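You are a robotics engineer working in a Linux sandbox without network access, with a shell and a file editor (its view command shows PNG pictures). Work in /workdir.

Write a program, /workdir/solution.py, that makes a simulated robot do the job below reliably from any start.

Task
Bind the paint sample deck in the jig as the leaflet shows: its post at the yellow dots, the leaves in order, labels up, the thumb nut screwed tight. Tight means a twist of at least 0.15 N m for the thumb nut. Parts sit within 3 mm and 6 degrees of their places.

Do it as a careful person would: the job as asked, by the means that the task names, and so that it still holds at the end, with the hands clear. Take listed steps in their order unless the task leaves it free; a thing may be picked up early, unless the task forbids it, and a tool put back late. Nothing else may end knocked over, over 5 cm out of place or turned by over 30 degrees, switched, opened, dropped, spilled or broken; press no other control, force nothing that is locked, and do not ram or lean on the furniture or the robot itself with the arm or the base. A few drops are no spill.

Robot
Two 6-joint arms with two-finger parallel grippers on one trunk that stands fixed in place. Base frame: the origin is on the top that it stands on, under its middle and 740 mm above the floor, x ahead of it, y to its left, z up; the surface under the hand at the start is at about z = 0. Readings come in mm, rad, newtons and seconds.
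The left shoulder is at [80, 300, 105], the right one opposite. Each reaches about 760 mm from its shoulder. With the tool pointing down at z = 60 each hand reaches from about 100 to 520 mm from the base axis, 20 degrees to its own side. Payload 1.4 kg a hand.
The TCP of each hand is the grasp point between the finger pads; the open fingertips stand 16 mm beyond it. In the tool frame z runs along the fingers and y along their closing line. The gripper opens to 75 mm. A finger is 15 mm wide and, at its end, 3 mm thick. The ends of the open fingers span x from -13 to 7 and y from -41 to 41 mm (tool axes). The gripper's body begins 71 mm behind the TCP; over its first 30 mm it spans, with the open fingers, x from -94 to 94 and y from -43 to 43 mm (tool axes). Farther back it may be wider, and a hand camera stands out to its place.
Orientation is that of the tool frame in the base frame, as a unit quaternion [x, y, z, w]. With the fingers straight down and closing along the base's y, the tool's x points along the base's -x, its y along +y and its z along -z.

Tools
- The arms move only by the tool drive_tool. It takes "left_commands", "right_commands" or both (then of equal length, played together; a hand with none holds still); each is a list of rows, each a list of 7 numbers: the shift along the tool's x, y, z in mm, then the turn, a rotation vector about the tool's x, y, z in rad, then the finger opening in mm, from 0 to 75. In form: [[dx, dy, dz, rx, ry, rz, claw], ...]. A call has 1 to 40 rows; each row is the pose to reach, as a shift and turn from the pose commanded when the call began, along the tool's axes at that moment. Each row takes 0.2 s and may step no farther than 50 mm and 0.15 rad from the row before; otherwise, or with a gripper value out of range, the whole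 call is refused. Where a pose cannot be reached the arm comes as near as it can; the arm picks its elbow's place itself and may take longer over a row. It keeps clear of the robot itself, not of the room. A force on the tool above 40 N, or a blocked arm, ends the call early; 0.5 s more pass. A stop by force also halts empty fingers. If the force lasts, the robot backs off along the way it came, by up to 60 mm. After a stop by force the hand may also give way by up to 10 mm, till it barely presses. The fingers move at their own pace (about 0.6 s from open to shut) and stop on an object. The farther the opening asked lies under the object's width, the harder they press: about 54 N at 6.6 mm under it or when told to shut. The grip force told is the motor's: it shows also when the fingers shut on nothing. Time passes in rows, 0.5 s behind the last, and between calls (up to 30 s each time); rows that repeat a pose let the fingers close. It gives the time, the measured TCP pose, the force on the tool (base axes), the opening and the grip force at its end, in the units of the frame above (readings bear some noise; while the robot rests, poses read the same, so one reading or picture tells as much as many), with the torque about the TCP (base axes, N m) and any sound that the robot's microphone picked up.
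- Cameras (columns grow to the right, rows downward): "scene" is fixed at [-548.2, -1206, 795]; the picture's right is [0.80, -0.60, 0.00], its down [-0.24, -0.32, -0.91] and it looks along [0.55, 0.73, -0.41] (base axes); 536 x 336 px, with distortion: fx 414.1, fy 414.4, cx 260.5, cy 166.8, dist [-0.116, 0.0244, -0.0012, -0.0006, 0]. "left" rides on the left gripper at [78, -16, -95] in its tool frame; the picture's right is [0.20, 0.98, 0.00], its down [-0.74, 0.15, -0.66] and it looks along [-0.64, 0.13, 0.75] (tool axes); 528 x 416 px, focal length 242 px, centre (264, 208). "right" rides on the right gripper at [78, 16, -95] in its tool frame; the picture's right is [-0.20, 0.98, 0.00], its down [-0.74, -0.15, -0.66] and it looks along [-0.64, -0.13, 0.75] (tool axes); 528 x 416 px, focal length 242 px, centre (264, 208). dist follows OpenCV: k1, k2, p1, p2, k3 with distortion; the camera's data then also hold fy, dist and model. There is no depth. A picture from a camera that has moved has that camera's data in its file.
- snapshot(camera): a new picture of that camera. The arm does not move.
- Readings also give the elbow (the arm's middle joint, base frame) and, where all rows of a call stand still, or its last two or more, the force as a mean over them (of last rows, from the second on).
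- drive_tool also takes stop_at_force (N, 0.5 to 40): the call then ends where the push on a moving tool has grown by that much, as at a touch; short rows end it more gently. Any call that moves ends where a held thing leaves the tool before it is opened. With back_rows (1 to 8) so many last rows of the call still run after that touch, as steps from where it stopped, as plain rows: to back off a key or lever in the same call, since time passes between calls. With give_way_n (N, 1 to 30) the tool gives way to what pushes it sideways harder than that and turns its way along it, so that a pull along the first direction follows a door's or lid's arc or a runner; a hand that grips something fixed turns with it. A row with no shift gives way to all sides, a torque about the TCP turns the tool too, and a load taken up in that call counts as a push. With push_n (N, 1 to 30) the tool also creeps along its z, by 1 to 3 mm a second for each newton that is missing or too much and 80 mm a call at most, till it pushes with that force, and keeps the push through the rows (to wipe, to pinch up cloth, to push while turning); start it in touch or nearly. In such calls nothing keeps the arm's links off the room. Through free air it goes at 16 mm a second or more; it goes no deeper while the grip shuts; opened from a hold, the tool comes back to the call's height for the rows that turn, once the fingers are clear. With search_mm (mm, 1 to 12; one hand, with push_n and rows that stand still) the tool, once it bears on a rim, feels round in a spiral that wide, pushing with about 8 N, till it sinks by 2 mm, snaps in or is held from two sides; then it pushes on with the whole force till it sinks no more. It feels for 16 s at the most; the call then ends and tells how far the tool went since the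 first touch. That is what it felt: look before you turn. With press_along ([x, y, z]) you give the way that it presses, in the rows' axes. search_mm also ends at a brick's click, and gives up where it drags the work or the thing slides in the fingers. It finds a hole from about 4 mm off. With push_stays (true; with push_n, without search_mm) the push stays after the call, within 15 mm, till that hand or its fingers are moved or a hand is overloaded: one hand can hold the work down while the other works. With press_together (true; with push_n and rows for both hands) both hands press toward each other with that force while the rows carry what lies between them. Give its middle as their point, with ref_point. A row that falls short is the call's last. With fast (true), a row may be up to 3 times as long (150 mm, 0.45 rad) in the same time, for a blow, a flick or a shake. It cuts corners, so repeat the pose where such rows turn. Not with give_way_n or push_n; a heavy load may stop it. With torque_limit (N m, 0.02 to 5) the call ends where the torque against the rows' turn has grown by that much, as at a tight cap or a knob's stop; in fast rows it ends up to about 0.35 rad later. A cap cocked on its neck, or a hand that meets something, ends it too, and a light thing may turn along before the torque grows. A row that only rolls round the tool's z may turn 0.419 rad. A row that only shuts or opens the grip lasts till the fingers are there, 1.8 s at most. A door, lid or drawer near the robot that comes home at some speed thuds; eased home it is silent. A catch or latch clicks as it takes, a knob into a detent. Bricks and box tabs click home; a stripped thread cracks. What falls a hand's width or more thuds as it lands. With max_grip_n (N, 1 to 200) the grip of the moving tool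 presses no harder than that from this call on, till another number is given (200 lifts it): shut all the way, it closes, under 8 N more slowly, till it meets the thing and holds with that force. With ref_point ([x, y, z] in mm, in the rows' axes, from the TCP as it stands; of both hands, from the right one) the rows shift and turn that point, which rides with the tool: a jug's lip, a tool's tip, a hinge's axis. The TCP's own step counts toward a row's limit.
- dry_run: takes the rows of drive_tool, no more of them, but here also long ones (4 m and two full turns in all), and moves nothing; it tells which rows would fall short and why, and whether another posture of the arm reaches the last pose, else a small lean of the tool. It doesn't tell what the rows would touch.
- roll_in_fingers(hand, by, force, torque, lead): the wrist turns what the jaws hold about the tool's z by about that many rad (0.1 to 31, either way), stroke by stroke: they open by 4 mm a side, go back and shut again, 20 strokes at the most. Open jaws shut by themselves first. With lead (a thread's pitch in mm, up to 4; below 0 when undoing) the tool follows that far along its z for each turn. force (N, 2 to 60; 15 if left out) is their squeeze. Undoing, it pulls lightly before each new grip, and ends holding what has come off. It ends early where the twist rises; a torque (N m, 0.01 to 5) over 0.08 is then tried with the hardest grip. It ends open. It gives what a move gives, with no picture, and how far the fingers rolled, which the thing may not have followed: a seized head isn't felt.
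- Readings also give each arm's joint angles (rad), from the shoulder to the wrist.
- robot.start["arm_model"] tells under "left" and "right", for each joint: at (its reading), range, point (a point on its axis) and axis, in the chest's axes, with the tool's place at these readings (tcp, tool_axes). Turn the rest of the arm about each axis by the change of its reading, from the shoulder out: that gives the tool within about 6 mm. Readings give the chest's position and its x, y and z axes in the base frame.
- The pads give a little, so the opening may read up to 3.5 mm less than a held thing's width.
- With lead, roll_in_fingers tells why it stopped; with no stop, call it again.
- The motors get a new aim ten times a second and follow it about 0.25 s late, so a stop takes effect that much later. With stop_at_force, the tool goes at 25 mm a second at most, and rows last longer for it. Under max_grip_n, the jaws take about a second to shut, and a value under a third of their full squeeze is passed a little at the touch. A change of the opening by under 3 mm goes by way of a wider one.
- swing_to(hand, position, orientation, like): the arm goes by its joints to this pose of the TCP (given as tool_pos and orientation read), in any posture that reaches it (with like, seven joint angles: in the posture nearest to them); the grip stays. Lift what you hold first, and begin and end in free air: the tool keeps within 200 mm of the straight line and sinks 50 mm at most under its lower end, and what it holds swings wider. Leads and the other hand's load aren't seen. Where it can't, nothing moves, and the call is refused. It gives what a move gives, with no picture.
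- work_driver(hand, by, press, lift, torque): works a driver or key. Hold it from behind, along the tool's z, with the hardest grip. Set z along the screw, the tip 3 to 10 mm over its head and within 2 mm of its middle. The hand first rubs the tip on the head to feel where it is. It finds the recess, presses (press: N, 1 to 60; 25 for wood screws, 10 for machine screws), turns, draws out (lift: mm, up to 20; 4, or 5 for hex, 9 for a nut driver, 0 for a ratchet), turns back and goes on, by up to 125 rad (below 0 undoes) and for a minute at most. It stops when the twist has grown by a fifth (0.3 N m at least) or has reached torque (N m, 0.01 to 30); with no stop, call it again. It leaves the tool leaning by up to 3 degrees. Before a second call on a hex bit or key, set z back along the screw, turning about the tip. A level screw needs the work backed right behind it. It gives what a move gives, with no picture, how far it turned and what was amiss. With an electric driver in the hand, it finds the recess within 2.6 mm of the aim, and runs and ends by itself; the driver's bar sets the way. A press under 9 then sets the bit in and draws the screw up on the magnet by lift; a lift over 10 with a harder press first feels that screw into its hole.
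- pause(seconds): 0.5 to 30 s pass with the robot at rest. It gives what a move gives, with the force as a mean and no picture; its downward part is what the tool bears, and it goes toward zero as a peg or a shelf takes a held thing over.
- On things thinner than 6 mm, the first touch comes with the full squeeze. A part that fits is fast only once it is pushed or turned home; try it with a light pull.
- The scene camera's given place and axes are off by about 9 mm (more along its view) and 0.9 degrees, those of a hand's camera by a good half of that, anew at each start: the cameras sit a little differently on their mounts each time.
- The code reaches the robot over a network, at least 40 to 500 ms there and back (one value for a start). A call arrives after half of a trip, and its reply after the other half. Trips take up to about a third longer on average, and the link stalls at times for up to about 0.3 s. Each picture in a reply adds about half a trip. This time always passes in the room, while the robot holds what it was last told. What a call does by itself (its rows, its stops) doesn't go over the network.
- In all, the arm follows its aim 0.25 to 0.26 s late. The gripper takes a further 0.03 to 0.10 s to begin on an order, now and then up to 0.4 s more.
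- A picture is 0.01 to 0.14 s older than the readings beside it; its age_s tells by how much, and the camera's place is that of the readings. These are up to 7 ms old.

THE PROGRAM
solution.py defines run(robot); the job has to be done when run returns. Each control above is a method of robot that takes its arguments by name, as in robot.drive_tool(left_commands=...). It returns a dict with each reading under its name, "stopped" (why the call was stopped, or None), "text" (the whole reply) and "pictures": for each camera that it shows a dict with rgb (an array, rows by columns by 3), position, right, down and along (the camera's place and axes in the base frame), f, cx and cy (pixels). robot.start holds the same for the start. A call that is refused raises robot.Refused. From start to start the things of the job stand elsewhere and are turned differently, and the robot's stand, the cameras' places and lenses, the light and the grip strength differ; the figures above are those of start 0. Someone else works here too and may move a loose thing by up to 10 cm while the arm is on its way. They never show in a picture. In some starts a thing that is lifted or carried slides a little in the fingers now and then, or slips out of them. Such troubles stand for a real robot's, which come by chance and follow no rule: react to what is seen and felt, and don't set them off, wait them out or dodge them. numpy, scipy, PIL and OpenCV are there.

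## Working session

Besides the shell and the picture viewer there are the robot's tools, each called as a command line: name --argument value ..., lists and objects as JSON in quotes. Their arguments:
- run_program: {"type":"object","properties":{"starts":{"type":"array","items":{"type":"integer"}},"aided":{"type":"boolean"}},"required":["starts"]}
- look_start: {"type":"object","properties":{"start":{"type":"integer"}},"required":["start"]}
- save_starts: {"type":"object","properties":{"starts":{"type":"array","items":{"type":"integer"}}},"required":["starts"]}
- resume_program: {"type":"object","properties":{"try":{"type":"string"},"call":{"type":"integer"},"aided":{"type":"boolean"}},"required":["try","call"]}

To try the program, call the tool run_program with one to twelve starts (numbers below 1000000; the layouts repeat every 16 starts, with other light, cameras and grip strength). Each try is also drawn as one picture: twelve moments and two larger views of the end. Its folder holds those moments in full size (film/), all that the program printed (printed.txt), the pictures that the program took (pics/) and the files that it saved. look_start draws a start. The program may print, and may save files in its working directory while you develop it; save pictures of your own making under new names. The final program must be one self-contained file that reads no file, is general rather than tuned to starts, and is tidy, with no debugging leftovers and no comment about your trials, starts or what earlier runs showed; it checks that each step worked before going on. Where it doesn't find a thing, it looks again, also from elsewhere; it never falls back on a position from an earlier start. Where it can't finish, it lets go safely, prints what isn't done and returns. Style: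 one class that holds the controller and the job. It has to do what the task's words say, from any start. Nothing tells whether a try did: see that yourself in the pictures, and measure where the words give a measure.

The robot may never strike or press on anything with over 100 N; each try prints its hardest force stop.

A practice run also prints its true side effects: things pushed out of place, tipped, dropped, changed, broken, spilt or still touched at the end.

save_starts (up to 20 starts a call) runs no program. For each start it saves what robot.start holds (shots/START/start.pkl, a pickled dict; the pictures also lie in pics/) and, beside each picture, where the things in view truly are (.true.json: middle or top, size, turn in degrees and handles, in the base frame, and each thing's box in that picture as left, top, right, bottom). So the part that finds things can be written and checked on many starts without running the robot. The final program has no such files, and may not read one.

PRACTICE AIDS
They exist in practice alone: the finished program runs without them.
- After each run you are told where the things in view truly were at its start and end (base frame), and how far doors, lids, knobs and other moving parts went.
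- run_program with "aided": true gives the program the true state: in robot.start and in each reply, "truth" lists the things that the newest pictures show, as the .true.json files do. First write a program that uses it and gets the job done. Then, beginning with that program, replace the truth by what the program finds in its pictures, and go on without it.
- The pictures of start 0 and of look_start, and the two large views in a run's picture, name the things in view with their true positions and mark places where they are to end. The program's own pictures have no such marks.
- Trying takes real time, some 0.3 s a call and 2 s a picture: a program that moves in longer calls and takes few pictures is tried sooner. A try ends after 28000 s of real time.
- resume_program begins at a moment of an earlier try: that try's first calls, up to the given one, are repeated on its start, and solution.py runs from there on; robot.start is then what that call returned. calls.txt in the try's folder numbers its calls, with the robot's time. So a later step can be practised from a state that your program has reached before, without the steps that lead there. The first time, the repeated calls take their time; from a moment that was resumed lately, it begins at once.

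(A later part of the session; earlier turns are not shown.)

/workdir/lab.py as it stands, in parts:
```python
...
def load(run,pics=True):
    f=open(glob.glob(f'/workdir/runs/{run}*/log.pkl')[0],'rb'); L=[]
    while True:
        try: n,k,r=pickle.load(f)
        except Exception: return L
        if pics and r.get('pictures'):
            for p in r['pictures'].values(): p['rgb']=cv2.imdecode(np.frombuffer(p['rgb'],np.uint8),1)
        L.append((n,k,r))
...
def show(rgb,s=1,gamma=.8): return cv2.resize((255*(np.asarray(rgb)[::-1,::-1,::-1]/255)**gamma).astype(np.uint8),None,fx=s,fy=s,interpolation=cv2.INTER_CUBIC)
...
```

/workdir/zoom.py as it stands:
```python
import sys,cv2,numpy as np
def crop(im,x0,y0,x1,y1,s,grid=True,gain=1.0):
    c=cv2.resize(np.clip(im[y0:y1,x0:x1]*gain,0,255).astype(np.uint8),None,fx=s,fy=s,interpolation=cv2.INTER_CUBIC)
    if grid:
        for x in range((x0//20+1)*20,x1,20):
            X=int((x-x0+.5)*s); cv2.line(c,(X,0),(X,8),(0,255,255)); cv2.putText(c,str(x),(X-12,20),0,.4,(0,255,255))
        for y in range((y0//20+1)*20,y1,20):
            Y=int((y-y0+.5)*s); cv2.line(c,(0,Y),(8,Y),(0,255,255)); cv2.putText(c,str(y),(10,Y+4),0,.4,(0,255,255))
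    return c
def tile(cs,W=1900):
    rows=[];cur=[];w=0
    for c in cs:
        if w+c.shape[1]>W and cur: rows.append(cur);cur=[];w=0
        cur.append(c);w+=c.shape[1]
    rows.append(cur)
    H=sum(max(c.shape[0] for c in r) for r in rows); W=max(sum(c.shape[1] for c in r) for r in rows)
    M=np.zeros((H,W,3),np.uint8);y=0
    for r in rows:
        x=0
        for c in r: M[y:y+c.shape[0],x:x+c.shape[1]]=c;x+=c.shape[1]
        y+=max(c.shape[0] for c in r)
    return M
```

```bash
cd /workdir && cat src/50_arm.py
```

```text
# ---------------------------------------------------------------- the controller and the job

OPEN, GAP, SQUEEZE = 75.0, 19.0, 25.0
TIP = np.array([1.6, 0.0, 16.0])
MARGIN = 2 * DEG
FRICTION = np.array([0.21, 0.68, 0.54, 0.35, 0.39, 0.32]) * DEG
SCATTER = np.array([0.08, 0.15, 0.15, 0.15, 0.1, 0.1]) * DEG
PLAY_WIDTH = 0.15 * DEG
SHIFTED = np.array([2.0, 2.0, 2.0, DEG, DEG, 1.5 * DEG])
LYING = np.array([5.0, 5.0, 8.0, 7 * DEG, 7 * DEG, 8 * DEG])
LEVEL = np.array([1.0, 1.0, 0.05, 0.01, 0.01, 1.0])
FLOOR = np.array([0.15, 0.15, 0.25, 0.15 * DEG, 0.15 * DEG, 0.08 * DEG])

# What the filter holds of each arm, with its first guess and uncertainty: joint offsets, sag, gear play,
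# an error that changes from place to place, the arm's place on the trunk and the camera's on its mount.
LOCAL = np.array([0.06, 0.09, 0.09, 0.12, 0.12, 0.12]) * DEG
ARM_GUESS = np.r_[np.zeros(6), np.array([0, -0.3, -0.1, -0.2, -0.7, 0, -0.12, -0.02, -0.02, -0.02, -0.02, 0]) * DEG, np.zeros(18)]
ARM_SPREAD = np.r_[np.array([0.7, 0.7, 0.7, 3, 3, 3]) * DEG, np.full(6, 0.5 * DEG), np.full(6, 0.07 * DEG), LOCAL,
                   4.0, 4.0, 4.0, np.full(3, 0.3 * DEG), 4.0, 4.0, 7.0, np.full(3, 0.45 * DEG)]


# Places from which to look over the table: the arm, the tool's x, y, z and its heading in degrees.
LOOKOUTS = [(0, 270, 250, 165, -15), (1, 330, -190, 170, 10), (1, 190, -220, 150, 10), (1, 460, -200, 150, 10),
            (1, 230, -290, 150, -85), (1, 180, -190, 150, 100), (1, 250, -60, 160, 30), (0, 260, 90, 160, -20),
            (0, 250, 400, 160, 20), (0, 170, 150, 150, -80), (0, 200, 300, 150, 85)]


def require(condition, trouble):
    if not condition:
        raise RuntimeError(trouble)


class DeckBinder:
    def __init__(self, robot):
        self.robot = robot
        self.state, self.spread = np.zeros(0), np.zeros((0, 0))
        self.arms = [self.make_arm(name) for name in ("left", "right")]
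        self.things = [self.make_thing(*entry) for entry in THINGS]
        self.jig, self.post, *self.parts = self.things
        self.back, self.washer, self.nut = self.parts[0], self.parts[-2], self.parts[-1]
        self.stack = []
        self.random = np.random.default_rng(0)
        self.take_readings(robot.start)
        for arm in self.arms:
            arm.lever = forward(arm, arm.rest)[1][:3]

    def make_slots(self, guess, sigma):
        first = len(self.state)
        self.state = np.r_[self.state, guess]
        self.spread = np.diag(np.r_[np.diag(self.spread), np.square(sigma)])
        return np.arange(first, len(self.state))

    def make_arm(self, name):
        start = self.robot.start
        model, picture = start["arm_model"][name], start["pictures"][name]
        chest = pose(start["chest position"], np.transpose(start["chest axes"]))
        real = length(np.array(model["axis"])) > 0.5
        low, high = np.array(model["range"])[real].T

        def frame(place, axes):
            return pose(place, Rotation.from_matrix(np.transpose(axes)).as_matrix())

        camera = frame(picture["position"], [picture[axis] for axis in ("right", "down", "along")])
        rest = np.array(model["at"])[real]
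        return SimpleNamespace(
            name=name, rest=rest, low=low, high=high, point=carry(chest, np.array(model["point"])[real]),
            axis=unit(np.array(model["axis"])[real]) @ chest[:3, :3].T, home=chest @ frame(model["tcp"], model["tool_axes"]),
            mount=inverse(self.read_pose(start, name)) @ camera, slots=self.make_slots(ARM_GUESS, ARM_SPREAD),
            q=rest, lag=np.zeros(6), side=np.zeros(6), band=np.array([-FRICTION, FRICTION]), aim=OPEN, width=OPEN, held=None)

    def make_thing(self, name, shape, probes):
        return SimpleNamespace(name=name, shape=shape, probes=probes, round=shape is WASHER or shape is NUT,
                               width={"back cover": 6.0, "washer": 22.0, "thumb nut": 26.0}.get(name, 46.0),
                               base=None, parent=None, last=None, sought=set(), slots=self.make_slots(np.zeros(6), np.zeros(6)))

    # ------------------------------------------------------------ readings and motion

    @staticmethod
    def read_pose(reply, name):
        return pose(reply[name + "_tool_pos"], Rotation.from_quat(reply[name + "_orientation"]).as_matrix())

    @staticmethod
    def fell_short(reply):
        return bool(reply["stopped"]) or "out of reach" in reply["text"]

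    def take_readings(self, reply):
        for arm in self.arms:
            q = solve(arm, self.read_pose(reply, arm.name), arm.q, -5 * DEG)
            moved = q - arm.q
            arm.q, arm.lag, arm.width = q, arm.lag - moved, reply[arm.name + "_width"]
            if np.abs(moved).max() > 0.04 * DEG:
                arm.side = np.clip(arm.side + moved / PLAY_WIDTH, -1, 1)
                keep, local = np.exp(-length(moved) / (25 * DEG)), arm.slots[18:24]
                self.state[local] *= keep
                self.spread[local] *= keep
                self.spread[:, local] *= keep
                self.spread[local, local] += (1 - keep ** 2) * LOCAL ** 2
        return reply

    def tool(self, arm, state=None, q=None):
        """Where the tool truly is at these joint readings. The joints' offsets cost little in place at the rest pose."""
        q = arm.q if q is None else q
        offset, sag, play, local, stand = (self.state if state is None else state)[arm.slots[:30]].reshape(5, 6)
        error = offset + sag * forward(arm, q)[1][2] / 300 + play * arm.side + local
        axes = turn(stand[3:])
        shift = stand[:3] - arm.lever @ offset + arm.home[:3, 3] - axes @ arm.home[:3, 3]
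        return pose(shift, axes) @ forward(arm, q + error)[0]

    def posture(self, arm, goal, seed=None, margin=MARGIN):
        """The joint readings that truly put the tool at a pose. Both they and the true angles keep within the limits."""
        q = solve(arm, goal, seed, margin)
        goal = forward(arm, q)[0]
        for _ in range(2):
            q = solve(arm, goal @ inverse(self.tool(arm, q=q)) @ forward(arm, q)[0], q, margin)
        return q

    def reaches(self, arm, *goals, margin=MARGIN):
        misses = (step_of(inverse(goal) @ self.tool(arm, q=self.posture(arm, goal, margin=margin))) for goal in goals)
        return all(length(miss[:3]) < 1.5 and length(miss[3:]) < 0.3 * DEG for miss in misses)

    def follow(self, arm, postures, width=None, touching=False, **options):
        """Moves through the postures, each joint's command leading by what its friction takes."""
        arm.aim = arm.aim if width is None else width
        start, q, lag, commands = arm.q, arm.q, arm.lag, []
        for goal in postures:
            moving = np.abs(goal - q) > 0.03 * DEG
            lag = np.where(moving, np.where(goal > q, arm.band[1], arm.band[0]), (lag + arm.band.mean(0)) / 2)
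            q = np.where(moving, goal, q)
            commands.append(np.clip(q + lag, arm.low + 1e-3, arm.high - 1e-3))
        reply = self.send(arm, commands, **options)
        if not touching and len(postures) <= 3 and not self.fell_short(reply):
            for row, asked in enumerate((q < start, q > start)):
                arm.band[row] += 0.3 * asked * np.clip(arm.lag - arm.band[row], -FRICTION, FRICTION)
        return reply

    def send(self, arm, commands, **options):
        """Sends commanded postures as rows, in as few calls as the limits on rows allow."""
        while True:
            back, rows, last = inverse(forward(arm, arm.q + arm.lag)[0]), [], np.zeros(6)
            for command in commands[:40]:
                step = step_of(back @ forward(arm, command)[0])
                if length(step[3:]) > 2.4:
                    break
                n = int(max(length(step[:3] - last[:3]) / 48, length(step[3:] - last[3:]) / 0.146)) + 1
                if len(rows) + n > 40:
                    break
                rows += [[*map(float, last + (step - last) * (i + 1) / n), float(arm.aim)] for i in range(n)]
                last, reached, commands = step, command, commands[1:]
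            arm.lag = reached - arm.q
            reply = self.take_readings(self.robot.drive_tool(**{arm.name + "_commands": rows}, **options))
            if self.fell_short(reply):
                self.resume(arm, reply)
            require(arm.held is None or arm.width > arm.held.width - 5, "it slipped out of the fingers")
            if self.fell_short(reply) or not commands:
                return reply

    def resume(self, arm, reply):
        """Commands the pose at which the arm stands, so that the command is known again."""
        arm.lag = np.zeros(6)
        with contextlib.suppress(self.robot.Refused):
            self.take_readings(self.robot.swing_to(hand=arm.name, position=reply[arm.name + "_tool_pos"], orientation=reply[
                arm.name + "_orientation"], like=reply[arm.name + "_joint angles"]))

    def line(self, arm, start, goal, q, stride=25.0):
        """Postures along a straight line of the tool."""
        step = step_of(inverse(start) @ goal)
        n = int(max(length(step[:3]) / stride, length(step[3:]) / (0.004 * stride))) + 1
        postures = []
        for i in range(1, n + 1):
            q = self.posture(arm, start @ nudge(step * i / n), q, MARGIN / 3)
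            postures.append(q)
        return postures

    def slide(self, arm, goal, stride=25.0, **options):
        return self.follow(arm, self.line(arm, self.tool(arm), goal, arm.q, stride), **options)

    def travel(self, arm, goal, height=100.0, **options):
        """Goes up to a height, over to the goal by the joints, and down to it."""
        start = self.tool(arm)
        above_start, above_goal = (raised(T, max(0.0, height - T[2, 3])) for T in (start, goal))
        postures = [arm.q] + (self.line(arm, start, above_start, arm.q) if start[2, 3] < height - 3 else [])
        first, last = postures[-1], self.posture(arm, above_goal)
        J = forward(arm, (first + last) / 2)[1]
        n = int(max(length(J[:3] @ (last - first)) / 38, length(J[3:] @ (last - first)) / 0.125, np.abs(last - first).max() / 0.14)) + 1
        z_first, z_last = (forward(arm, q)[0][2, 3] for q in (first, last))
        for share in np.r_[np.arange(1, n) / n, 1 - 0.3 / n, 1.0]:
            q = first + share * (last - first)
            T = forward(arm, q)[0]
            postures.append(solve(arm, raised(T, z_first + share * (z_last - z_first) - T[2, 3]), q, MARGIN / 2))
        if goal[2, 3] < height - 0.1:
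            postures += self.line(arm, above_goal, goal, last, 15.0)
        return self.follow(arm, postures[1:], **options)

    def point_rates(self, arm, point):
        """How each joint moves a point of the tool and turns the tool."""
        T, J = forward(arm, arm.q)
        return np.vstack([J[:3] + np.cross(J[3:].T, T[:3, :3] @ point).T, J[3:]])

    def sink_way(self, arm, point):
        """How the shoulder moves a point of the tool for each millimetre that it lifts it."""
        rate = self.point_rates(arm, point)[:3, 1]
        return rate / rate[2]

    def sink(self, arm, point, depth):
        """Lowers a point of the tool by the shoulder alone, while their friction holds the other joints still."""
        step = -depth / self.point_rates(arm, point)[2, 1] * np.eye(6)[1]
        self.follow(arm, [arm.q + share * step for share in np.linspace(0, 1, int(abs(depth) / 2) + 3)[1:]], touching=True)

    def settle(self, arm, goal, point, across, down, angle, tries):
        """Brings a point of the tool onto its goal in small steps, moving only the joints that are worth it.

        Its miss across is taken along the way that it would sink.
        """
        scale = np.diag(1 / np.array([across, across, down, angle, angle, angle]))
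        scale[:2, 2] = -self.sink_way(arm, point)[:2] / across
        for _ in range(tries):
            T, J = self.tool(arm), scale @ self.point_rates(arm, point)
            miss = scale @ np.r_[carry(goal, point) - carry(T, point), turn_of(goal[:3, :3] @ T[:3, :3].T)]
            if max(length(miss[:2]), abs(miss[2]), length(miss[3:])) < 1:
                return
            plans = []
            for used in itertools.product((0, 1), repeat=6):
                step = np.linalg.solve((J * used).T @ (J * used) + np.eye(6) / (3 * DEG) ** 2, (J * used).T @ miss)
                step = np.clip(arm.q + step, arm.low + MARGIN / 3, arm.high - MARGIN / 3) - arm.q
                doubt = SCATTER * used * np.where(step * arm.side < 0, 1.5, 1.0)
                plans.append((((J @ step - miss) ** 2).sum() + 0.25 * ((J * doubt) ** 2).sum(), step))
            step = min(plans, key=lambda plan: plan[0])[1]
            if np.abs(step).max() < 0.03 * DEG:
                return
            play = self.state[arm.slots[12:18]] * (np.sign(step) - arm.side) * (step != 0)
            self.follow(arm, [arm.q + step - play] * 2)
```

```bash
cd /workdir && cat src/60_see.py src/62_track.py src/70_find.py
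```

```text
    # ------------------------------------------------------------ what is known of things

    def placed(self, thing, state=None):
        """A thing's pose in the base frame; it rides with its parent, a hand or the jig."""
        state = self.state if state is None else state
        return self.frame_of(thing.parent, state) @ thing.base @ nudge(state[thing.slots])

    def frame_of(self, parent, state=None):
        if parent is None:
            return np.eye(4)
        return self.placed(parent, state) if parent is self.jig else self.tool(parent, state)

    def camera(self, arm, state=None):
        state = self.state if state is None else state
        return self.tool(arm, state) @ arm.mount @ nudge(state[arm.slots[30:]])

    def assume(self, thing, T, sigma, parent=None):
        """Forgets what was known of a thing and takes it to be at a pose, give or take sigma."""
        thing.base, thing.parent = inverse(self.frame_of(parent)) @ T, parent
        self.state[thing.slots] = self.spread[thing.slots] = self.spread[:, thing.slots] = 0
        self.loosen(thing, sigma)

    def loosen(self, thing, sigma):
        self.spread[thing.slots, thing.slots] += np.square(sigma)

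    def linearise(self, predict, slots, state):
        T = predict(state)
        rates, back = np.zeros((6, len(state))), inverse(T)
        for i in slots:
            rates[:, i] = step_of(back @ predict(state + 1e-5 * (np.arange(len(state)) == i))) / 1e-5
        return T, rates

    def learn(self, predict, slots, fit, floor, limit=np.inf):
        """Kalman update with a fitted pose, unless its surprise exceeds the limit. Tells whether it was made."""
        soften = np.linalg.inv(np.eye(6) + fit.curvature * np.square(floor))
        curvature, slope = soften @ fit.curvature, soften @ fit.slope
        state = self.state
        for _ in range(3):
            T, rates = self.linearise(predict, slots, state)
            miss = step_of(inverse(T) @ fit.pose) + rates @ (state - self.state)
            relief = np.linalg.inv(np.eye(6) + curvature @ rates @ self.spread @ rates.T)
            pull = relief @ (curvature @ miss - slope)
            state = self.state + self.spread @ rates.T @ pull
        if pull @ (miss - np.linalg.solve(curvature + 1e-3 * np.eye(6), slope)) > limit:
            return False
        link = self.spread @ rates.T
        self.state, self.spread = state, self.spread - link @ relief @ curvature @ link.T
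        self.spread = (self.spread + self.spread.T) / 2
        return True

    # ------------------------------------------------------------ looking

    def picture(self, arm, reply=None):
        reply = reply or self.robot.snapshot(camera=arm.name)
        view = make_view(reply["pictures"][arm.name])
        view.arm, arm.view = arm, view
        view.blocked = silhouette(view, hand_shape(arm.width), inverse(self.camera(arm)) @ self.tool(arm), 3)
        return view

    def calibrate_mount(self, arm, view):
        """Learns how the camera sits on the gripper from the outline of the open fingers."""
        def predict(state):
            return inverse(self.camera(arm, state)) @ self.tool(arm, state)

        view, shape = SimpleNamespace(**{**vars(view), "blocked": 0 * view.blocked}), hand_shape(arm.width)
        T, rates = self.linearise(predict, arm.slots[30:], self.state)
        spread, best = rates @ self.spread @ rates.T, None
        for attempt in range(40):
            start = T @ nudge(self.random.multivariate_normal(np.zeros(6), spread) * min(attempt, 1.3))
            fit = fit_edges(view, shape, start, spread, 20, lambda T: finger_edges(view, shape, T))
            if fit and (best is None or fit.quality > best.quality):
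                best = fit
            if best and best.quality > 0.8:
                break
        return bool(best) and best.quality > 0.6 and self.learn(predict, arm.slots[30:], best, FLOOR)

    def fit_thing(self, view, thing, start, spread, coarse):
        """Fits a thing's edges near a pose, if wanted its colours first. Gives the fit only where both agree."""
        to_camera = inverse(self.camera(view.arm))
        others = [(other.shape, to_camera @ self.placed(other)) for other in self.things if other.parent is not None
                  and other is not thing and other is not self.post and not (other is self.back and thing is self.post)]
        covered = view.blocked.copy()
        for other in self.parts:
            if other is not thing and (other.parent is view.arm or other.parent is thing):
                covered |= silhouette(view, other.shape, to_camera @ self.placed(other), 2)
        if thing is not self.jig and self.jig.base is not None:
            others.append((JIG, to_camera @ self.placed(self.jig)))

        def select(T):
            return visible_edges(view, thing.shape, T, others)

        plain = view if (covered == view.blocked).all() else SimpleNamespace(**{**vars(view), "blocked": covered, "colours": {}})
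        if coarse:
            start = colour_fit(plain, thing.probes, start, spread, self.random)
        fit = fit_edges(view, thing.shape, start, spread, 5, select)
        if fit is None:
            return None
        (score,), (shown,) = colour_score(plain, thing.probes, fit.pose[None])
        fit.colour, fit.shown = score / max(shown, 0.05), shown
        fit.merit = (fit.quality - 0.3) * fit.colour * np.sqrt(shown)
        return fit if fit.quality > (0.45 if thing is self.jig else 0.55) and fit.colour > 0.5 and shown > 0.2 else None

    def relative(self, view, thing):
        """A thing's pose before the camera as a function of the filter's state, and the slots that this depends on."""
        slots = np.unique(np.r_[view.arm.slots, thing.slots, thing.parent.slots if thing.parent else []]).astype(int)
        return (lambda state: inverse(self.camera(view.arm, state)) @ self.placed(thing, state)), slots

    def track(self, view, thing):
        """Finds a thing in the picture near where it is expected, and learns from that."""
        predict, slots = self.relative(view, thing)
        if colour_score(view, thing.probes, predict(self.state)[None])[1][0] < 0.2:
            return None
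        T, rates = self.linearise(predict, slots, self.state)
        spread, best = rates @ self.spread @ rates.T, None
        for slack, coarse in ((0.3, False), (1.0, True), (1.0, True), (2.0, True)):
            fit = self.fit_thing(view, thing, T, spread + np.diag(np.square(slack * SHIFTED)), coarse)
            if fit and (best is None or fit.quality > best.quality + 0.03):
                best = fit
            if best and best.quality > (0.68 if thing is self.jig else 0.78):
                break
        if best and not self.learn(predict, slots, best, FLOOR, 25):
            self.loosen(thing, 3 * (SHIFTED * LEVEL if thing is self.jig else SHIFTED))
            self.learn(predict, slots, best, FLOOR)
        return best

    def spot(self, view, thing):
        """Seeks a thing anywhere on the table in this picture."""
        colour, _, points = thing.probes[0]
        v, u = np.nonzero(cv2.blur(likeness(view, colour), (3, 3)) > 0.5)
        camera, height = self.camera(view.arm), 0.0 if thing is self.jig else 16.0
        rays = np.c_[(np.c_[u, v] - view.centre) / view.f, np.ones(len(u))] @ camera[:3, :3].T
        depth = (height + points[0, 2] - camera[2, 3]) / np.minimum(rays[:, 2], -1e-3)
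        near = depth * length(rays) < (350 if thing.round else 480)
        if near.sum() < 25:
            return False
        pick = self.random.choice(np.flatnonzero(near), 1500 if thing.round else 5000)
        poses = np.tile(np.eye(4), (len(pick), 1, 1))
        poses[:, :3, :3] = Rotation.from_rotvec(np.outer(self.random.uniform(-np.pi, np.pi, len(pick)), UP)).as_matrix()
        poses[:, :3, 3] = camera[:3, 3] + rays[pick] * depth[pick, None] - np.einsum(
            "nij,nj->ni", poses[:, :3, :3], points[self.random.integers(len(points), size=len(pick))])
        score = colour_score(view, thing.probes, inverse(camera) @ poses)[0]
        sigma = LYING * LEVEL if thing is self.jig else LYING * (1, 1, 1, 2, 2, 1) if thing is self.nut else LYING
        spread, best = np.diag(np.square(sigma + SHIFTED * 2)), None
        for _ in range(3):
            i = score.argmax()
            if score[i] < 0.2:
                break
            for guess in (poses[i], poses[i] @ flat(0, 0, 0, np.pi))[:1 if thing.round else 2]:
                fit = self.fit_thing(view, thing, inverse(camera) @ guess, spread, True)
                if fit and fit.shown > (0.7 if thing.round else 0.55) and fit.colour > 0.62 and (
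                        best is None or fit.merit > best.merit):
                    best = fit
            score[length(poses[:, :3, 3] - poses[i, :3, 3]) < (15 if thing.round else 30)] = -1
        if best is None:
            return False
        T = camera @ best.pose
        self.assume(thing, flat(*T[:2, 3], height, heading_of(T)), sigma * (3, 3, 1, 1, 1, 1))
        if not self.learn(*self.relative(view, thing), best, FLOOR, 25):
            thing.base = None
        return thing.base is not None

    def forget(self, thing):
        thing.last, thing.sought = self.placed(thing)[:3, 3], set()
        thing.base = thing.parent = None

    def look(self, arm, *things):
        """Learns from one picture; tells whether it showed the first of the things."""
        view = self.picture(arm)
        return [self.track(view, thing) for thing in things if thing.base is not None][0]

    def lookout(self, arm, x, y, z, heading):
        """The most upright tool pose that the arm reaches at this place, if any."""
        poses = (pointing_down(x, y, z, heading, pitch * DEG) for pitch in range(0, 61, 5))
        return next((T for T in poses if self.reaches(arm, T, margin=4 * DEG)), None)

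    def make_room(self, arm):
        """Sends the other arm back to its own side."""
        other = self.arms[arm is self.arms[0]]
        x, y = self.tool(other)[:2, 3]
        if y / other.point[0, 1] < 0.8 or x > 330:
            self.travel(other, pointing_down(250, other.point[0, 1], 130), 110)

    def survey(self, place):
        """Looks from one place for all that isn't yet in the jig."""
        arm = self.arms[place[0]]
        goal = self.lookout(arm, *place[1:4], place[4] * DEG)
        if goal is None:
            return
        if goal[1, 3] / arm.point[0, 1] < 0.6:
            self.make_room(arm)
        self.travel(arm, goal, 120, width=OPEN)
        view = self.picture(arm)
        for thing in (self.jig, *self.parts):
            thing.sought.add(place)
            if thing.parent is None:
                (self.spot if thing.base is None else self.track)(view, thing)

    def find(self, thing):
        """Looks round the table until the thing's place is known, first near where it was last."""
        places = LOOKOUTS if thing.last is None else sorted(LOOKOUTS, key=lambda place: length(
            thing.last[:2] - carry(flat(*place[1:4], place[4] * DEG), (30, 0, 0))[:2]))
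        for place in places:
            if thing.base is None and place not in thing.sought:
                self.survey(place)
        thing.sought = set()
        require(thing.base is not None, f"the {thing.name} isn't to be seen")
```

```bash
cd /workdir && cat src/72_plan.py src/74_hand.py tails/log.py tails/j1.py lab.py t7.py t8.py
```

```text
    # ------------------------------------------------------------ planning

    def seat(self, thing):
        """The pose at which a part belongs."""
        jig, height = self.placed(self.jig), JIG_BED + THICK * (len(self.stack) + 1)
        if thing is self.back:
            return jig @ flat(0, 0, height)
        x, y, _ = (inverse(jig) @ self.placed(self.post))[:3, 3]
        if thing.round:
            return jig @ flat(x, y, height + 10 * (thing is self.nut))
        return jig @ flat(x, y, height, y / 115) @ flat(-POST_X, 0, 0)

    def grips(self, thing):
        """Ways to hold a part, as tool poses in its frame, each with its cost."""
        spot = (POST_X, 0, 20) if thing is self.back else (0, 0, -8) if thing is self.nut else (0, 0, -4.5) if thing.round else (18, 0, -5)
        T = self.placed(thing)
        inward = self.placed(self.jig)[:3, 3] - carry(T, spot)
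        for heading in np.arange(0, 360, 20 if thing.width < 46 else 180) * DEG:
            for pitch in range(0, 36, 5):
                grip = pointing_down(*spot, heading, pitch * DEG) @ pose(-TIP)
                axes = (T @ grip)[:3, :3]
                cost = abs(pitch - 9) / 10 + 8 * abs(axes[2, 1]) + axes[:2, 0] @ unit(inward[:2])
                yield grip, cost + (thing is self.back) * np.cos(heading) ** 2

    def clear(self, tool, thing):
        """Whether the open hand keeps off the table and off all other things."""
        points = carry(tool, hand_points(thing.width + GAP))
        return points[:, 2].min() > -6 and all(
            distance_to(other.shape, carry(inverse(self.placed(other)), points)).min() > 1
            for other in self.things if other.base is not None and other is not thing and other is not self.post)

    def can_hold(self, arm, tool, rise, margin):
        return self.reaches(arm, tool, raised(tool, rise), margin=margin)

    def passes_dry_run(self, arm, tool):
        """Whether the robot's own body leaves room for the hand there."""
        back = inverse(forward(arm, arm.q + arm.lag)[0])
        steps = (step_of(back @ forward(arm, self.posture(arm, raised(tool, height)))[0]) for height in (60, -5))
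        reply = self.robot.dry_run(**{arm.name + "_commands": [[*map(float, step), OPEN] for step in steps]})
        print("  dry", reply["text"][:300])  # DEV
        return "row 2" not in reply["text"]

    def plan(self, thing):
        """An arm and a grip with which to take a part, and the part's pose in the jig for them."""
        T, seat = self.placed(thing), self.seat(thing)
        options = [(cost + length(T[:2, 3] - arm.point[0, :2]) / 100, arm, grip) for arm in self.arms
                   for grip, cost in self.grips(thing) if length((T @ grip)[:2, 3] - arm.point[0, :2]) < 620]
        options.sort(key=lambda option: option[0])
        for margin in (5 * DEG, 2 * DEG):
            for _, arm, grip in options:
                if (self.can_hold(arm, self.facing(arm, thing, seat, grip), 45, margin) and self.can_hold(arm, T @ grip, 10, margin)
                        and self.clear(T @ grip, thing) and self.passes_dry_run(arm, T @ grip)):
                    return arm, grip
        require(False, "no grip")

    def facing(self, arm, thing, T, grip):
        """The tool's pose that holds a part at a pose; round parts are turned as suits the arm."""
        if not thing.round:
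            return T @ grip
        dx, dy = T[:2, 3] - arm.point[0, :2]
        return T @ flat(0, 0, 0, np.arctan2(dy, dx) + np.pi - heading_of(T @ grip)) @ grip

    # ------------------------------------------------------------ handling

    def fingers(self, arm, width, force=SQUEEZE):
        arm.aim = width
        self.take_readings(self.robot.drive_tool(**{arm.name + "_commands": [[0.0] * 6 + [float(width)]] * 3}, max_grip_n=force))

    def in_hand(self, arm):
        """The tool's pose in the frame of the part that it holds."""
        return inverse(self.placed(arm.held)) @ self.tool(arm)

    def pick(self, arm, thing, grip):
        def goal(height=0.0):
            return raised(self.placed(thing) @ grip, height)

        rise = 24.0 if thing is self.back else 14.0
        self.travel(arm, goal(rise + 35), width=thing.width + GAP)
        self.loosen(thing, SHIFTED)
        if not self.look(arm, thing):
            self.forget(thing)
        require(thing.base is not None, "it isn't where it was")
        self.slide(arm, goal(rise), 8)
        if not self.look(arm, thing):
            self.forget(thing)
        require(thing.base is not None, "it isn't where it was")
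        self.settle(arm, goal(rise), TIP, 1.5, 3, 2 * DEG, 3)
        self.slide(arm, goal(), 4)
        self.settle(arm, goal(), TIP, 2.0, 1.2, 3 * DEG, 2)
        print("  at grip", step_of(inverse(goal()) @ self.tool(arm)) / (1, 1, 1, DEG, DEG, DEG))  # DEV
        self.fingers(arm, 0)
        print("  width", arm.width)  # DEV
        require(abs(arm.width - thing.width + 1.5) < 3.5, "the fingers missed it")
        arm.held = thing
        self.assume(thing, self.placed(thing), SHIFTED * (1, 1, 1, 3, 3, 2), arm)
        self.slide(arm, raised(self.tool(arm), 30), 8)
        require(self.look(arm, thing), "it isn't to be seen in the fingers")
        print("  in hand", step_of(inverse(grip) @ self.in_hand(arm)) / (1, 1, 1, DEG, DEG, DEG))  # DEV

    def let_go(self, arm, parent=None):
        thing, arm.held = arm.held, None
        self.fingers(arm, thing.width + GAP - 4)
        self.assume(thing, self.placed(thing), SHIFTED * (1, 1, 1.5, 2, 2, 1), parent)
        self.slide(arm, raised(self.tool(arm), 45), 8)

    def prospect(self, arm, tool):
        """How much of the jig and the post the camera would see past the held part, from this pose of the tool."""
        to_camera = inverse(self.camera(arm))
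        held = [(arm.held.shape, to_camera @ self.placed(arm.held))]
        to_camera = to_camera @ self.tool(arm) @ inverse(tool)
        return sum(weight * len(visible_edges(arm.view, thing.shape, to_camera @ self.placed(thing), held))
                   for thing, weight in ((self.jig, 1), (self.post, 10)) if thing.base is not None)

    def put_in(self, arm):
        """Lowers the held part into the jig."""
        thing = arm.held
        hole = ORIGIN if thing.round else np.array([POST_X, 0, 0])
        bottom = hole - (0, 0, 13 if thing is self.nut else THICK)
        entry = 4.0 if thing is self.back else POST_HEIGHT - THICK * (len(self.stack) - 1)

        def goal(height, aside=0.0):
            return self.facing(arm, thing, self.seat(thing) @ pose((0, aside, height)), self.in_hand(arm))

        def watch():
            self.loosen(thing, 0.1 * SHIFTED)
            view = self.picture(arm)
            fits = [self.track(view, other) if other.base is not None else None for other in (thing, self.jig, self.post)]
            off = carry(inverse(self.seat(thing)) @ self.placed(thing), bottom) - bottom
            e = step_of(inverse(self.seat(thing)) @ self.placed(thing))  # DEV
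            print("  watch", [f and (len(f.index), round(float(f.quality), 2)) for f in fits], off, e[3:] / DEG, self.robot.n)  # DEV
            return fits, off

        self.make_room(arm)
        top = max(entry, 36.0) if thing is self.back else entry
        self.loosen(self.jig, SHIFTED * LEVEL)
        aside = max((goal(top + 22, y) for y in (0, -35, 35, -60, 60)), key=lambda tool: self.prospect(arm, tool))
        print("  aside", (inverse(goal(top + 22)) @ aside)[:3, 3])  # DEV
        self.travel(arm, aside)
        require(watch()[0][1], "the jig isn't where it was")
        self.slide(arm, goal(top + 10), 10)
        watch()
        if thing is self.back:
            self.settle(arm, goal(top + 6), carry(inverse(self.in_hand(arm)), (-58, 0, 0)), 1.5, 3, 1.5 * DEG, 4)
            self.slide(arm, goal(entry + 9), 4)
            watch()
        for attempt in range(3):
            for _ in range(3):
                point = carry(inverse(self.in_hand(arm)), bottom)
                way = self.sink_way(arm, point)
                self.settle(arm, pose(5 * way) @ goal(entry - 0.5), point, 0.55, 2.0, 1.5 * DEG, 8)
                off = watch()[1]
                if length(off[:2] - way[:2] * (off[2] - entry + 0.5)) < 0.75:
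                    break
            depth = min(entry, 8.0)
            self.sink(arm, point, off[2] - entry + depth + 2)
            self.loosen(thing, 0.5 * SHIFTED)
            self.loosen(self.jig, 0.2 * SHIFTED * LEVEL)
            off = watch()[1]
            if off[2] < entry - depth / 2 or thing is self.nut:
                break
            print("  MISS")  # DEV
            self.sink(arm, point, -depth - 6)
            watch()
        else:
            require(False, "it won't go on")
        if thing is self.nut:
            return
        if thing is not self.back:
            self.slide(arm, goal(2.5), 3, touching=True)
            print("  low", carry(inverse(self.seat(thing)) @ self.placed(thing), bottom) - bottom)  # DEV
        self.let_go(arm, self.jig)
        self.loosen(self.jig, 0.5 * SHIFTED * LEVEL)
        self.loosen(self.post, (0.7, 0.7, 0, 0, 0, 0))
        fits, off = watch()
        if thing is self.back:
            tip = carry(inverse(self.placed(self.jig)) @ self.placed(thing), (POST_X, 0, POST_HEIGHT))
            self.assume(self.post, self.placed(self.jig) @ flat(*tip[:2], JIG_BED + THICK + POST_HEIGHT), (0.7, 0.7, 0.3, 0.002, 0.002, 0.002), self.jig)
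        require(fits[0] and length(off) < 2.5, "it doesn't sit right")
        self.stack.append(thing)
import pickle as _pk, traceback as _tb, time as _time
np.set_printoptions(precision=2,suppress=True,linewidth=200)
class Logger:
    def __init__(s,r):
        s.r=r; s.start=r.start; s.Refused=r.Refused; s.f=open('log.pkl','wb'); s.n=0; s.t=r.start.get('time_s',0); s.truth={}; s.put('start',{},r.start)
    def put(s,name,kw,rep):
        d=dict(rep)
        if d.get('pictures'): d['pictures']={c:{**p,'rgb':cv2.imencode('.png',np.ascontiguousarray(p['rgb']),[cv2.IMWRITE_PNG_COMPRESSION,1])[1].tobytes()} for c,p in d['pictures'].items()}
        s.t=d.get('time_s',s.t); s.last=rep
        tr=d.get('truth') or []
        for t in (tr['things'] if isinstance(tr,dict) else tr): s.truth[t['name']]=t
        _pk.dump((name,kw,d),s.f); s.f.flush()
    def __getattr__(s,name):
        def call(**kw):
            try: rep=getattr(s.r,name)(**kw)
            except s.Refused as e:
                s.put(name,kw,{'refused':str(e)}); print('REFUSED',name,str(e)[:200]); raise
            s.n+=1; s.put(name,kw,rep)
            if rep.get('stopped'): print('  #%d STOP'%s.n,name,str(rep['stopped'])[:160])
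            return rep
        return call
def run(robot):
    R=Logger(robot); b=DeckBinder(R)
    try:
        for arm in b.arms: print('mount',b.calibrate_mount(arm,b.picture(arm,R.start)))
        for thing in b.parts[:4]:
            for attempt in range(3):
                try:
                    print(thing.name,'call',R.n,'t',round(R.t))
                    b.find(b.jig); b.find(thing); arm,grip=b.plan(thing)
                    print('  plan',arm.name,round(heading_of(b.placed(thing)@grip)/DEG%360-180),round(180-tilt_of(grip)/DEG))
                    b.pick(arm,thing,grip); b.put_in(arm); break
                except RuntimeError as e:
                    print('  FAIL',e)
                    if any(a.held for a in b.arms) or thing.parent: return
    except Exception: _tb.print_exc(file=__import__('sys').stdout)
import pickle,glob,json,sys,time
open('/tmp/all.py','w').write(''.join(open(_f).read() for _f in sorted(glob.glob('/workdir/src/*.py')))); exec(compile(open('/tmp/all.py').read(),'/tmp/all.py','exec'))
from zoom import crop,tile
np.set_printoptions(precision=2,suppress=True,linewidth=200)
def load(run,pics=True):
    f=open(glob.glob(f'/workdir/runs/{run}*/log.pkl')[0],'rb'); L=[]
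    while True:
        try: n,k,r=pickle.load(f)
        except Exception: return L
        if pics and r.get('pictures'):
            for p in r['pictures'].values(): p['rgb']=cv2.imdecode(np.frombuffer(p['rgb'],np.uint8),1)
        L.append((n,k,r))
def binder(L): return DeckBinder(SimpleNamespace(start=L[0][2]))
def show(rgb,s=1,gamma=.8): return cv2.resize((255*(np.asarray(rgb)[::-1,::-1,::-1]/255)**gamma).astype(np.uint8),None,fx=s,fy=s,interpolation=cv2.INTER_CUBIC)
def overlay(v,items,s=2,gamma=.8,box=None):
    im=cv2.resize((255*(v.rgb[...,::-1]/255)**gamma).astype(np.uint8),None,fx=s,fy=s,interpolation=cv2.INTER_CUBIC)
    for it in items:
        sh,T=it[:2]
        if len(it)>2 and it[2] is not None: i,good=it[2].index,it[2].good
        else: i=visible_edges(v,sh,T); good=np.ones(len(i))*2
        for u,g in zip(project(v,carry(T,sh.point[i])),good): cv2.circle(im,tuple(((u+.5)*s*16-8).astype(int)),12,[(0,0,255),(0,255,0),(255,255,0)][int(g)],-1,cv2.LINE_AA,4)
    im=im[::-1,::-1]
    if box is not None: im=im[max(0,int(box[1]*s)):int(box[3]*s),max(0,int(box[0]*s)):int(box[2]*s)]
    return im.copy()
def first(f):
    r=pickle.load(open(f+'/log.pkl','rb'))[2]
    for p in r['pictures'].values(): p['rgb']=cv2.imdecode(np.frombuffer(p['rgb'],np.uint8),1)
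    return r
NAMES={'binding jig':'jig','black washer':'washer'}
def truth_of(L):
    T={}
    for n,k,r in L:
        tr=r.get('truth') or []
        for t in (tr['things'] if isinstance(tr,dict) else tr): T[NAMES.get(t['name'],t['name'].replace(' sample',''))]=t
    return T
def true_pose(t,name):
    x,y,z=t['centre']; h=(t['yaw']+90)*DEG
    if name=='jig': return flat(x,y,0,h)
    return flat(x,y,{'back cover':z-16.5,'thumb nut':z+6.5}.get(name,z+1),h)
class Replay:
    class Refused(Exception): pass
    class End(BaseException): pass
    def __init__(s,L,stop=10**9): s.L=L; s.start=L[0][2]; s.n=0; s.stop=stop; s.t=0
    def __getattr__(s,name):
        def call(**k):
            if s.n+1>=len(s.L) or s.n>=s.stop: raise s.End()
            s.n+=1; n,kw,r=s.L[s.n]
            if n!=name: print('DIVERGED at',s.n,n,name); raise s.End()
            s.t=r.get('time_s',s.t); return r
        return call
def replay(run,stop=10**9,quiet=True,src=None):
    """re-runs the try's own program on its log up to call stop; gives the binder and the log"""
    import io,contextlib,os
    L=load(run); code=open(src or glob.glob(f'/workdir/runs/{run}*/solution.py')[0]).read(); g={'__name__':'sol'}; exec(compile(code,'sol','exec'),g); R=Replay(L,stop); g['Logger']=lambda r:r; box=[]
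    init=g['DeckBinder'].__init__
    def grab(s,r): box.append(s); init(s,r)
    g['DeckBinder'].__init__=grab
    with contextlib.redirect_stdout(io.StringIO() if quiet else sys.stdout):
        try: g['run'](R)
        except Replay.End: pass
    return box[0],L
from lab import *
L=load(sys.argv[1],False); b=binder(L); C={a.name:DeckBinder.read_pose(L[0][2],a.name) for a in b.arms}
lo,hi=int(sys.argv[2]),int(sys.argv[3])
for i,(n,k,r) in enumerate(L):
    if n!='drive_tool': continue
    for a in b.arms:
        rows=k.get(a.name+'_commands')
        if not rows: continue
        q0=a.q.copy(); C0=C[a.name]; C[a.name]=C0@nudge(np.array(rows[-1][:6])); b.take_readings(r)
        qc=solve(a,C[a.name],a.q,-.1)[0]
        if lo<=i<=hi: print(i,a.name[0],len(rows),'q',(a.q/DEG).round(0),'dq',((a.q-q0)/DEG).round(1),'lag',((qc-a.q)/DEG).round(1),'F',np.round(r[a.name+'_wrist_force']),r[a.name+'_width'],r['stopped'] or '')
print((b.arms[1].low/DEG).round(),(b.arms[1].high/DEG).round())
from lab import *
L=load(sys.argv[1],False)
for i in map(int,sys.argv[2:]):
    n,k,r=L[i]; print(i,n,{a:(np.array(b)[-3:].round(2).tolist() if 'commands' in a else b) for a,b in k.items()}); print([l for l in r['text'].split('\n') if not l.startswith(('left_','right_','chest','truth'))][:6], r['time_s'])
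```

View /workdir/start0/pics/000_scene.png

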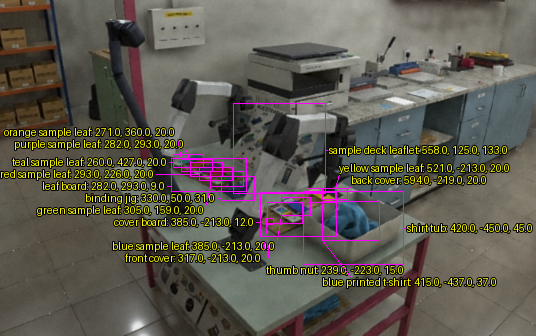

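```bash
cd /workdir && ls runs | tr '\n' ' ' && ls shots/0 shots/0/pics && python3 - <<'E'
import json,glob
f=glob.glob('/workdir/shots/0/pics/*scene*.true.json')[0]
d=json.load(open(f))
for t in (d['things'] if isinstance(d,dict) else d): print({k:v for k,v in t.items() if k!='box'})
E
```

```text
002_start1 003_start12 004_start12 005_start12 005_start13 006_start13 007_start12 007_start13 008_start103 008_start105 008_start107 008_start110 008_start111 008_start96 008_start98 008_start99 009_start99 010_start1 010_start2 010_start5 011_start1 012_start1 012_start2 013_start1 013_start2 shots/0:
pics
start.pkl

shots/0/pics:
000_left.json
000_left.png
000_left.true.json
000_right.json
000_right.png
000_right.true.json
000_scene.json
000_scene.png
000_scene.true.json
{'name': 'binding jig', 'centre': [330.0, 50.0, 31.0], 'size': [90.0, 190.0, 61.0], 'yaw': -90.0, 'tilt': 0, 'foot_top_z': [0.0, 61.0]}
{'name': 'back cover', 'centre': [594.0, -219.0, 20.0], 'size': [46.0, 150.0, 39.0], 'yaw': 169.0, 'tilt': 0, 'foot_top_z': [0.0, 39.0]}
{'name': 'purple sample leaf', 'centre': [282.0, 293.0, 20.0], 'size': [46.0, 150.0, 3.0], 'yaw': -80.0, 'tilt': 0, 'foot_top_z': [18.0, 21.0]}
{'name': 'blue sample leaf', 'centre': [385.0, -213.0, 20.0], 'size': [46.0, 150.0, 3.0], 'yaw': 180.0, 'tilt': 0, 'foot_top_z': [18.0, 21.0]}
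{'name': 'teal sample leaf', 'centre': [260.0, 427.0, 20.0], 'size': [46.0, 150.0, 3.0], 'yaw': -80.0, 'tilt': 0, 'foot_top_z': [18.0, 21.0]}
{'name': 'green sample leaf', 'centre': [305.0, 159.0, 20.0], 'size': [46.0, 150.0, 3.0], 'yaw': -80.0, 'tilt': 0, 'foot_top_z': [18.0, 21.0]}
{'name': 'yellow sample leaf', 'centre': [521.0, -213.0, 20.0], 'size': [46.0, 150.0, 3.0], 'yaw': 180.0, 'tilt': 0, 'foot_top_z': [18.0, 21.0]}
{'name': 'orange sample leaf', 'centre': [271.0, 360.0, 20.0], 'size': [46.0, 150.0, 3.0], 'yaw': -80.0, 'tilt': 0, 'foot_top_z': [18.0, 21.0]}
{'name': 'red sample leaf', 'centre': [293.0, 226.0, 20.0], 'size': [46.0, 150.0, 3.0], 'yaw': -80.0, 'tilt': 0, 'foot_top_z': [18.0, 21.0]}
{'name': 'front cover', 'centre': [317.0, -213.0, 20.0], 'size': [46.0, 150.0, 3.0], 'yaw': 180.0, 'tilt': 0, 'foot_top_z': [18.0, 21.0]}
{'name': 'thumb nut', 'centre': [239.0, -223.0, 15.0], 'size': [26.0, 26.0, 13.0], 'yaw': -122.0, 'tilt': 0, 'foot_top_z': [8.0, 21.0]}
{'name': 'cover board', 'centre': [385.0, -213.0, 12.0], 'size': [340.0, 170.0, 24.0], 'yaw': 180.0, 'tilt': 0, 'foot_top_z': [0.0, 24.0]}
{'name': 'leaf board', 'centre': [282.0, 293.0, 9.0], 'size': [340.0, 170.0, 18.0], 'yaw': -80.0, 'tilt': 0, 'foot_top_z': [0.0, 18.0]}
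{'name': 'blue printed t-shirt', 'centre': [415.0, -437.0, 37.0], 'corners': [[312.0, -391.0, 6.0], [405.0, -541.0, 11.0], [529.0, -462.0, 9.0], [443.0, -355.0, 15.0]], 'top_z': 117.0, 'own_corners': [[335.0, -445.0, 6.0], [408.0, -429.0, 5.0], [461.0, -537.0, 5.0], [359.0, -367.0, 5.0]], 'lies_open': 0.2, 'neck': [507.0, -461.0, 6.0]}
{'name': 'shirt tub', 'centre': [420.0, -450.0, 45.0], 'size': [215.0, 275.0, 90.0], 'yaw': -90.0, 'tilt': 0, 'foot_top_z': [0.0, 90.0]}
{'name': 'sample deck leaflet', 'centre': [558.0, 125.0, 133.0], 'size': [420.0, 193.0, 265.0], 'yaw': -87.0, 'tilt': 0, 'foot_top_z': [0.0, 265.0]}
```

```bash
cd /workdir && ls runs/013_start1/pics | head -50 && cat runs/013_start1/printed.txt | cut -c1-220 && python3 - <<'E'
from lab import *
L=load('013_start1')
ims=[show(r['pictures'][k['camera']]['rgb']) for n,k,r in L if n=='snapshot']
print(len(ims))
cv2.imwrite('v/a.png',tile(ims[:12],4) if False else np.vstack([np.hstack([cv2.resize(i,None,fx=.75,fy=.75,interpolation=cv2.INTER_AREA) for i in ims[j:j+4]]) for j in (0,4,8)]))
E
```

```text
000_left.json
000_left.png
000_right.json
000_right.png
000_scene.json
000_scene.png
002_left.json
002_left.png
005_right.json
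005_right.png
008_right.json
008_right.png
011_right.json
011_right.png
016_right.json
016_right.png
018_right.json
018_right.png
021_right.json
021_right.png
024_right.json
024_right.png
035_right.json
035_right.png
038_right.json
038_right.png
040_right.json
040_right.png
042_right.json
042_right.png
045_right.json
045_right.png
048_right.json
048_right.png
052_left.json
052_left.png
054_left.json
054_left.png
060_left.json
060_left.png
064_left.json
064_left.png
mount True
mount True
back cover call 0 t 0
  dry every row is in reach
  plan right -10 15
  at grip [ 1.62 -0.48  0.07 -0.02  0.21  0.07]
  width 5.1
  in hand [ 0.75 -0.35  0.33  0.13 -0.36 -0.03]
  aside [-33.24   6.08   9.12]
  watch [(175, 0.97), (293, 0.85), None] [ 1.47 34.75 52.91] [ 2.63 -2.86 -1.04] 15
  watch [(175, 0.94), (297, 0.67), None] [-4.65 -1.46 41.24] [-0.95  0.59  0.25] 17
  watch [(166, 0.89), (328, 0.47), None] [-1.1  -2.17 11.28] [-0.55  0.07 -0.1 ] 20
  watch [(166, 0.89), None, None] [0.13 0.18 8.87] [-0.11 -0.2   0.91] 29
  watch [(162, 0.93), (336, 0.55), None] [ 0.03 -2.4   2.22] [-0.99  0.35 -0.38] 31
  MISS
  watch [(167, 0.96), (284, 0.68), None] [ 0.44 -0.24  4.85] [-0.89  0.14  0.29] 33
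  watch [(169, 0.98), (286, 0.75), None] [0.53 0.42 6.88] [-0.55 -0.1   0.3 ] 35
  watch [(160, 0.96), (302, 0.73), None] [-0.72 -0.78  1.91] [-0.73  0.27 -0.06] 37
  watch [(249, 0.88), (378, 0.84), None] [-0.52 -0.3   1.17] [-0.28  0.21  0.28] 40
purple leaf call 40 t 50
  dry every row is in reach
  plan left -7 10
  at grip [ 0.66 -0.06  0.55  0.06  0.25 -0.19]
  width 45.2
  in hand [ 0.64 -0.09 -0.47 -0.61  0.47 -0.24]
  aside [-0.26 60.    0.64]
  watch [(124, 0.92), None, (123, 0.88)] [-2.25 63.68 58.15] [-0.3   0.31  0.73] 53
  FAIL the jig isn't where it was
18
```

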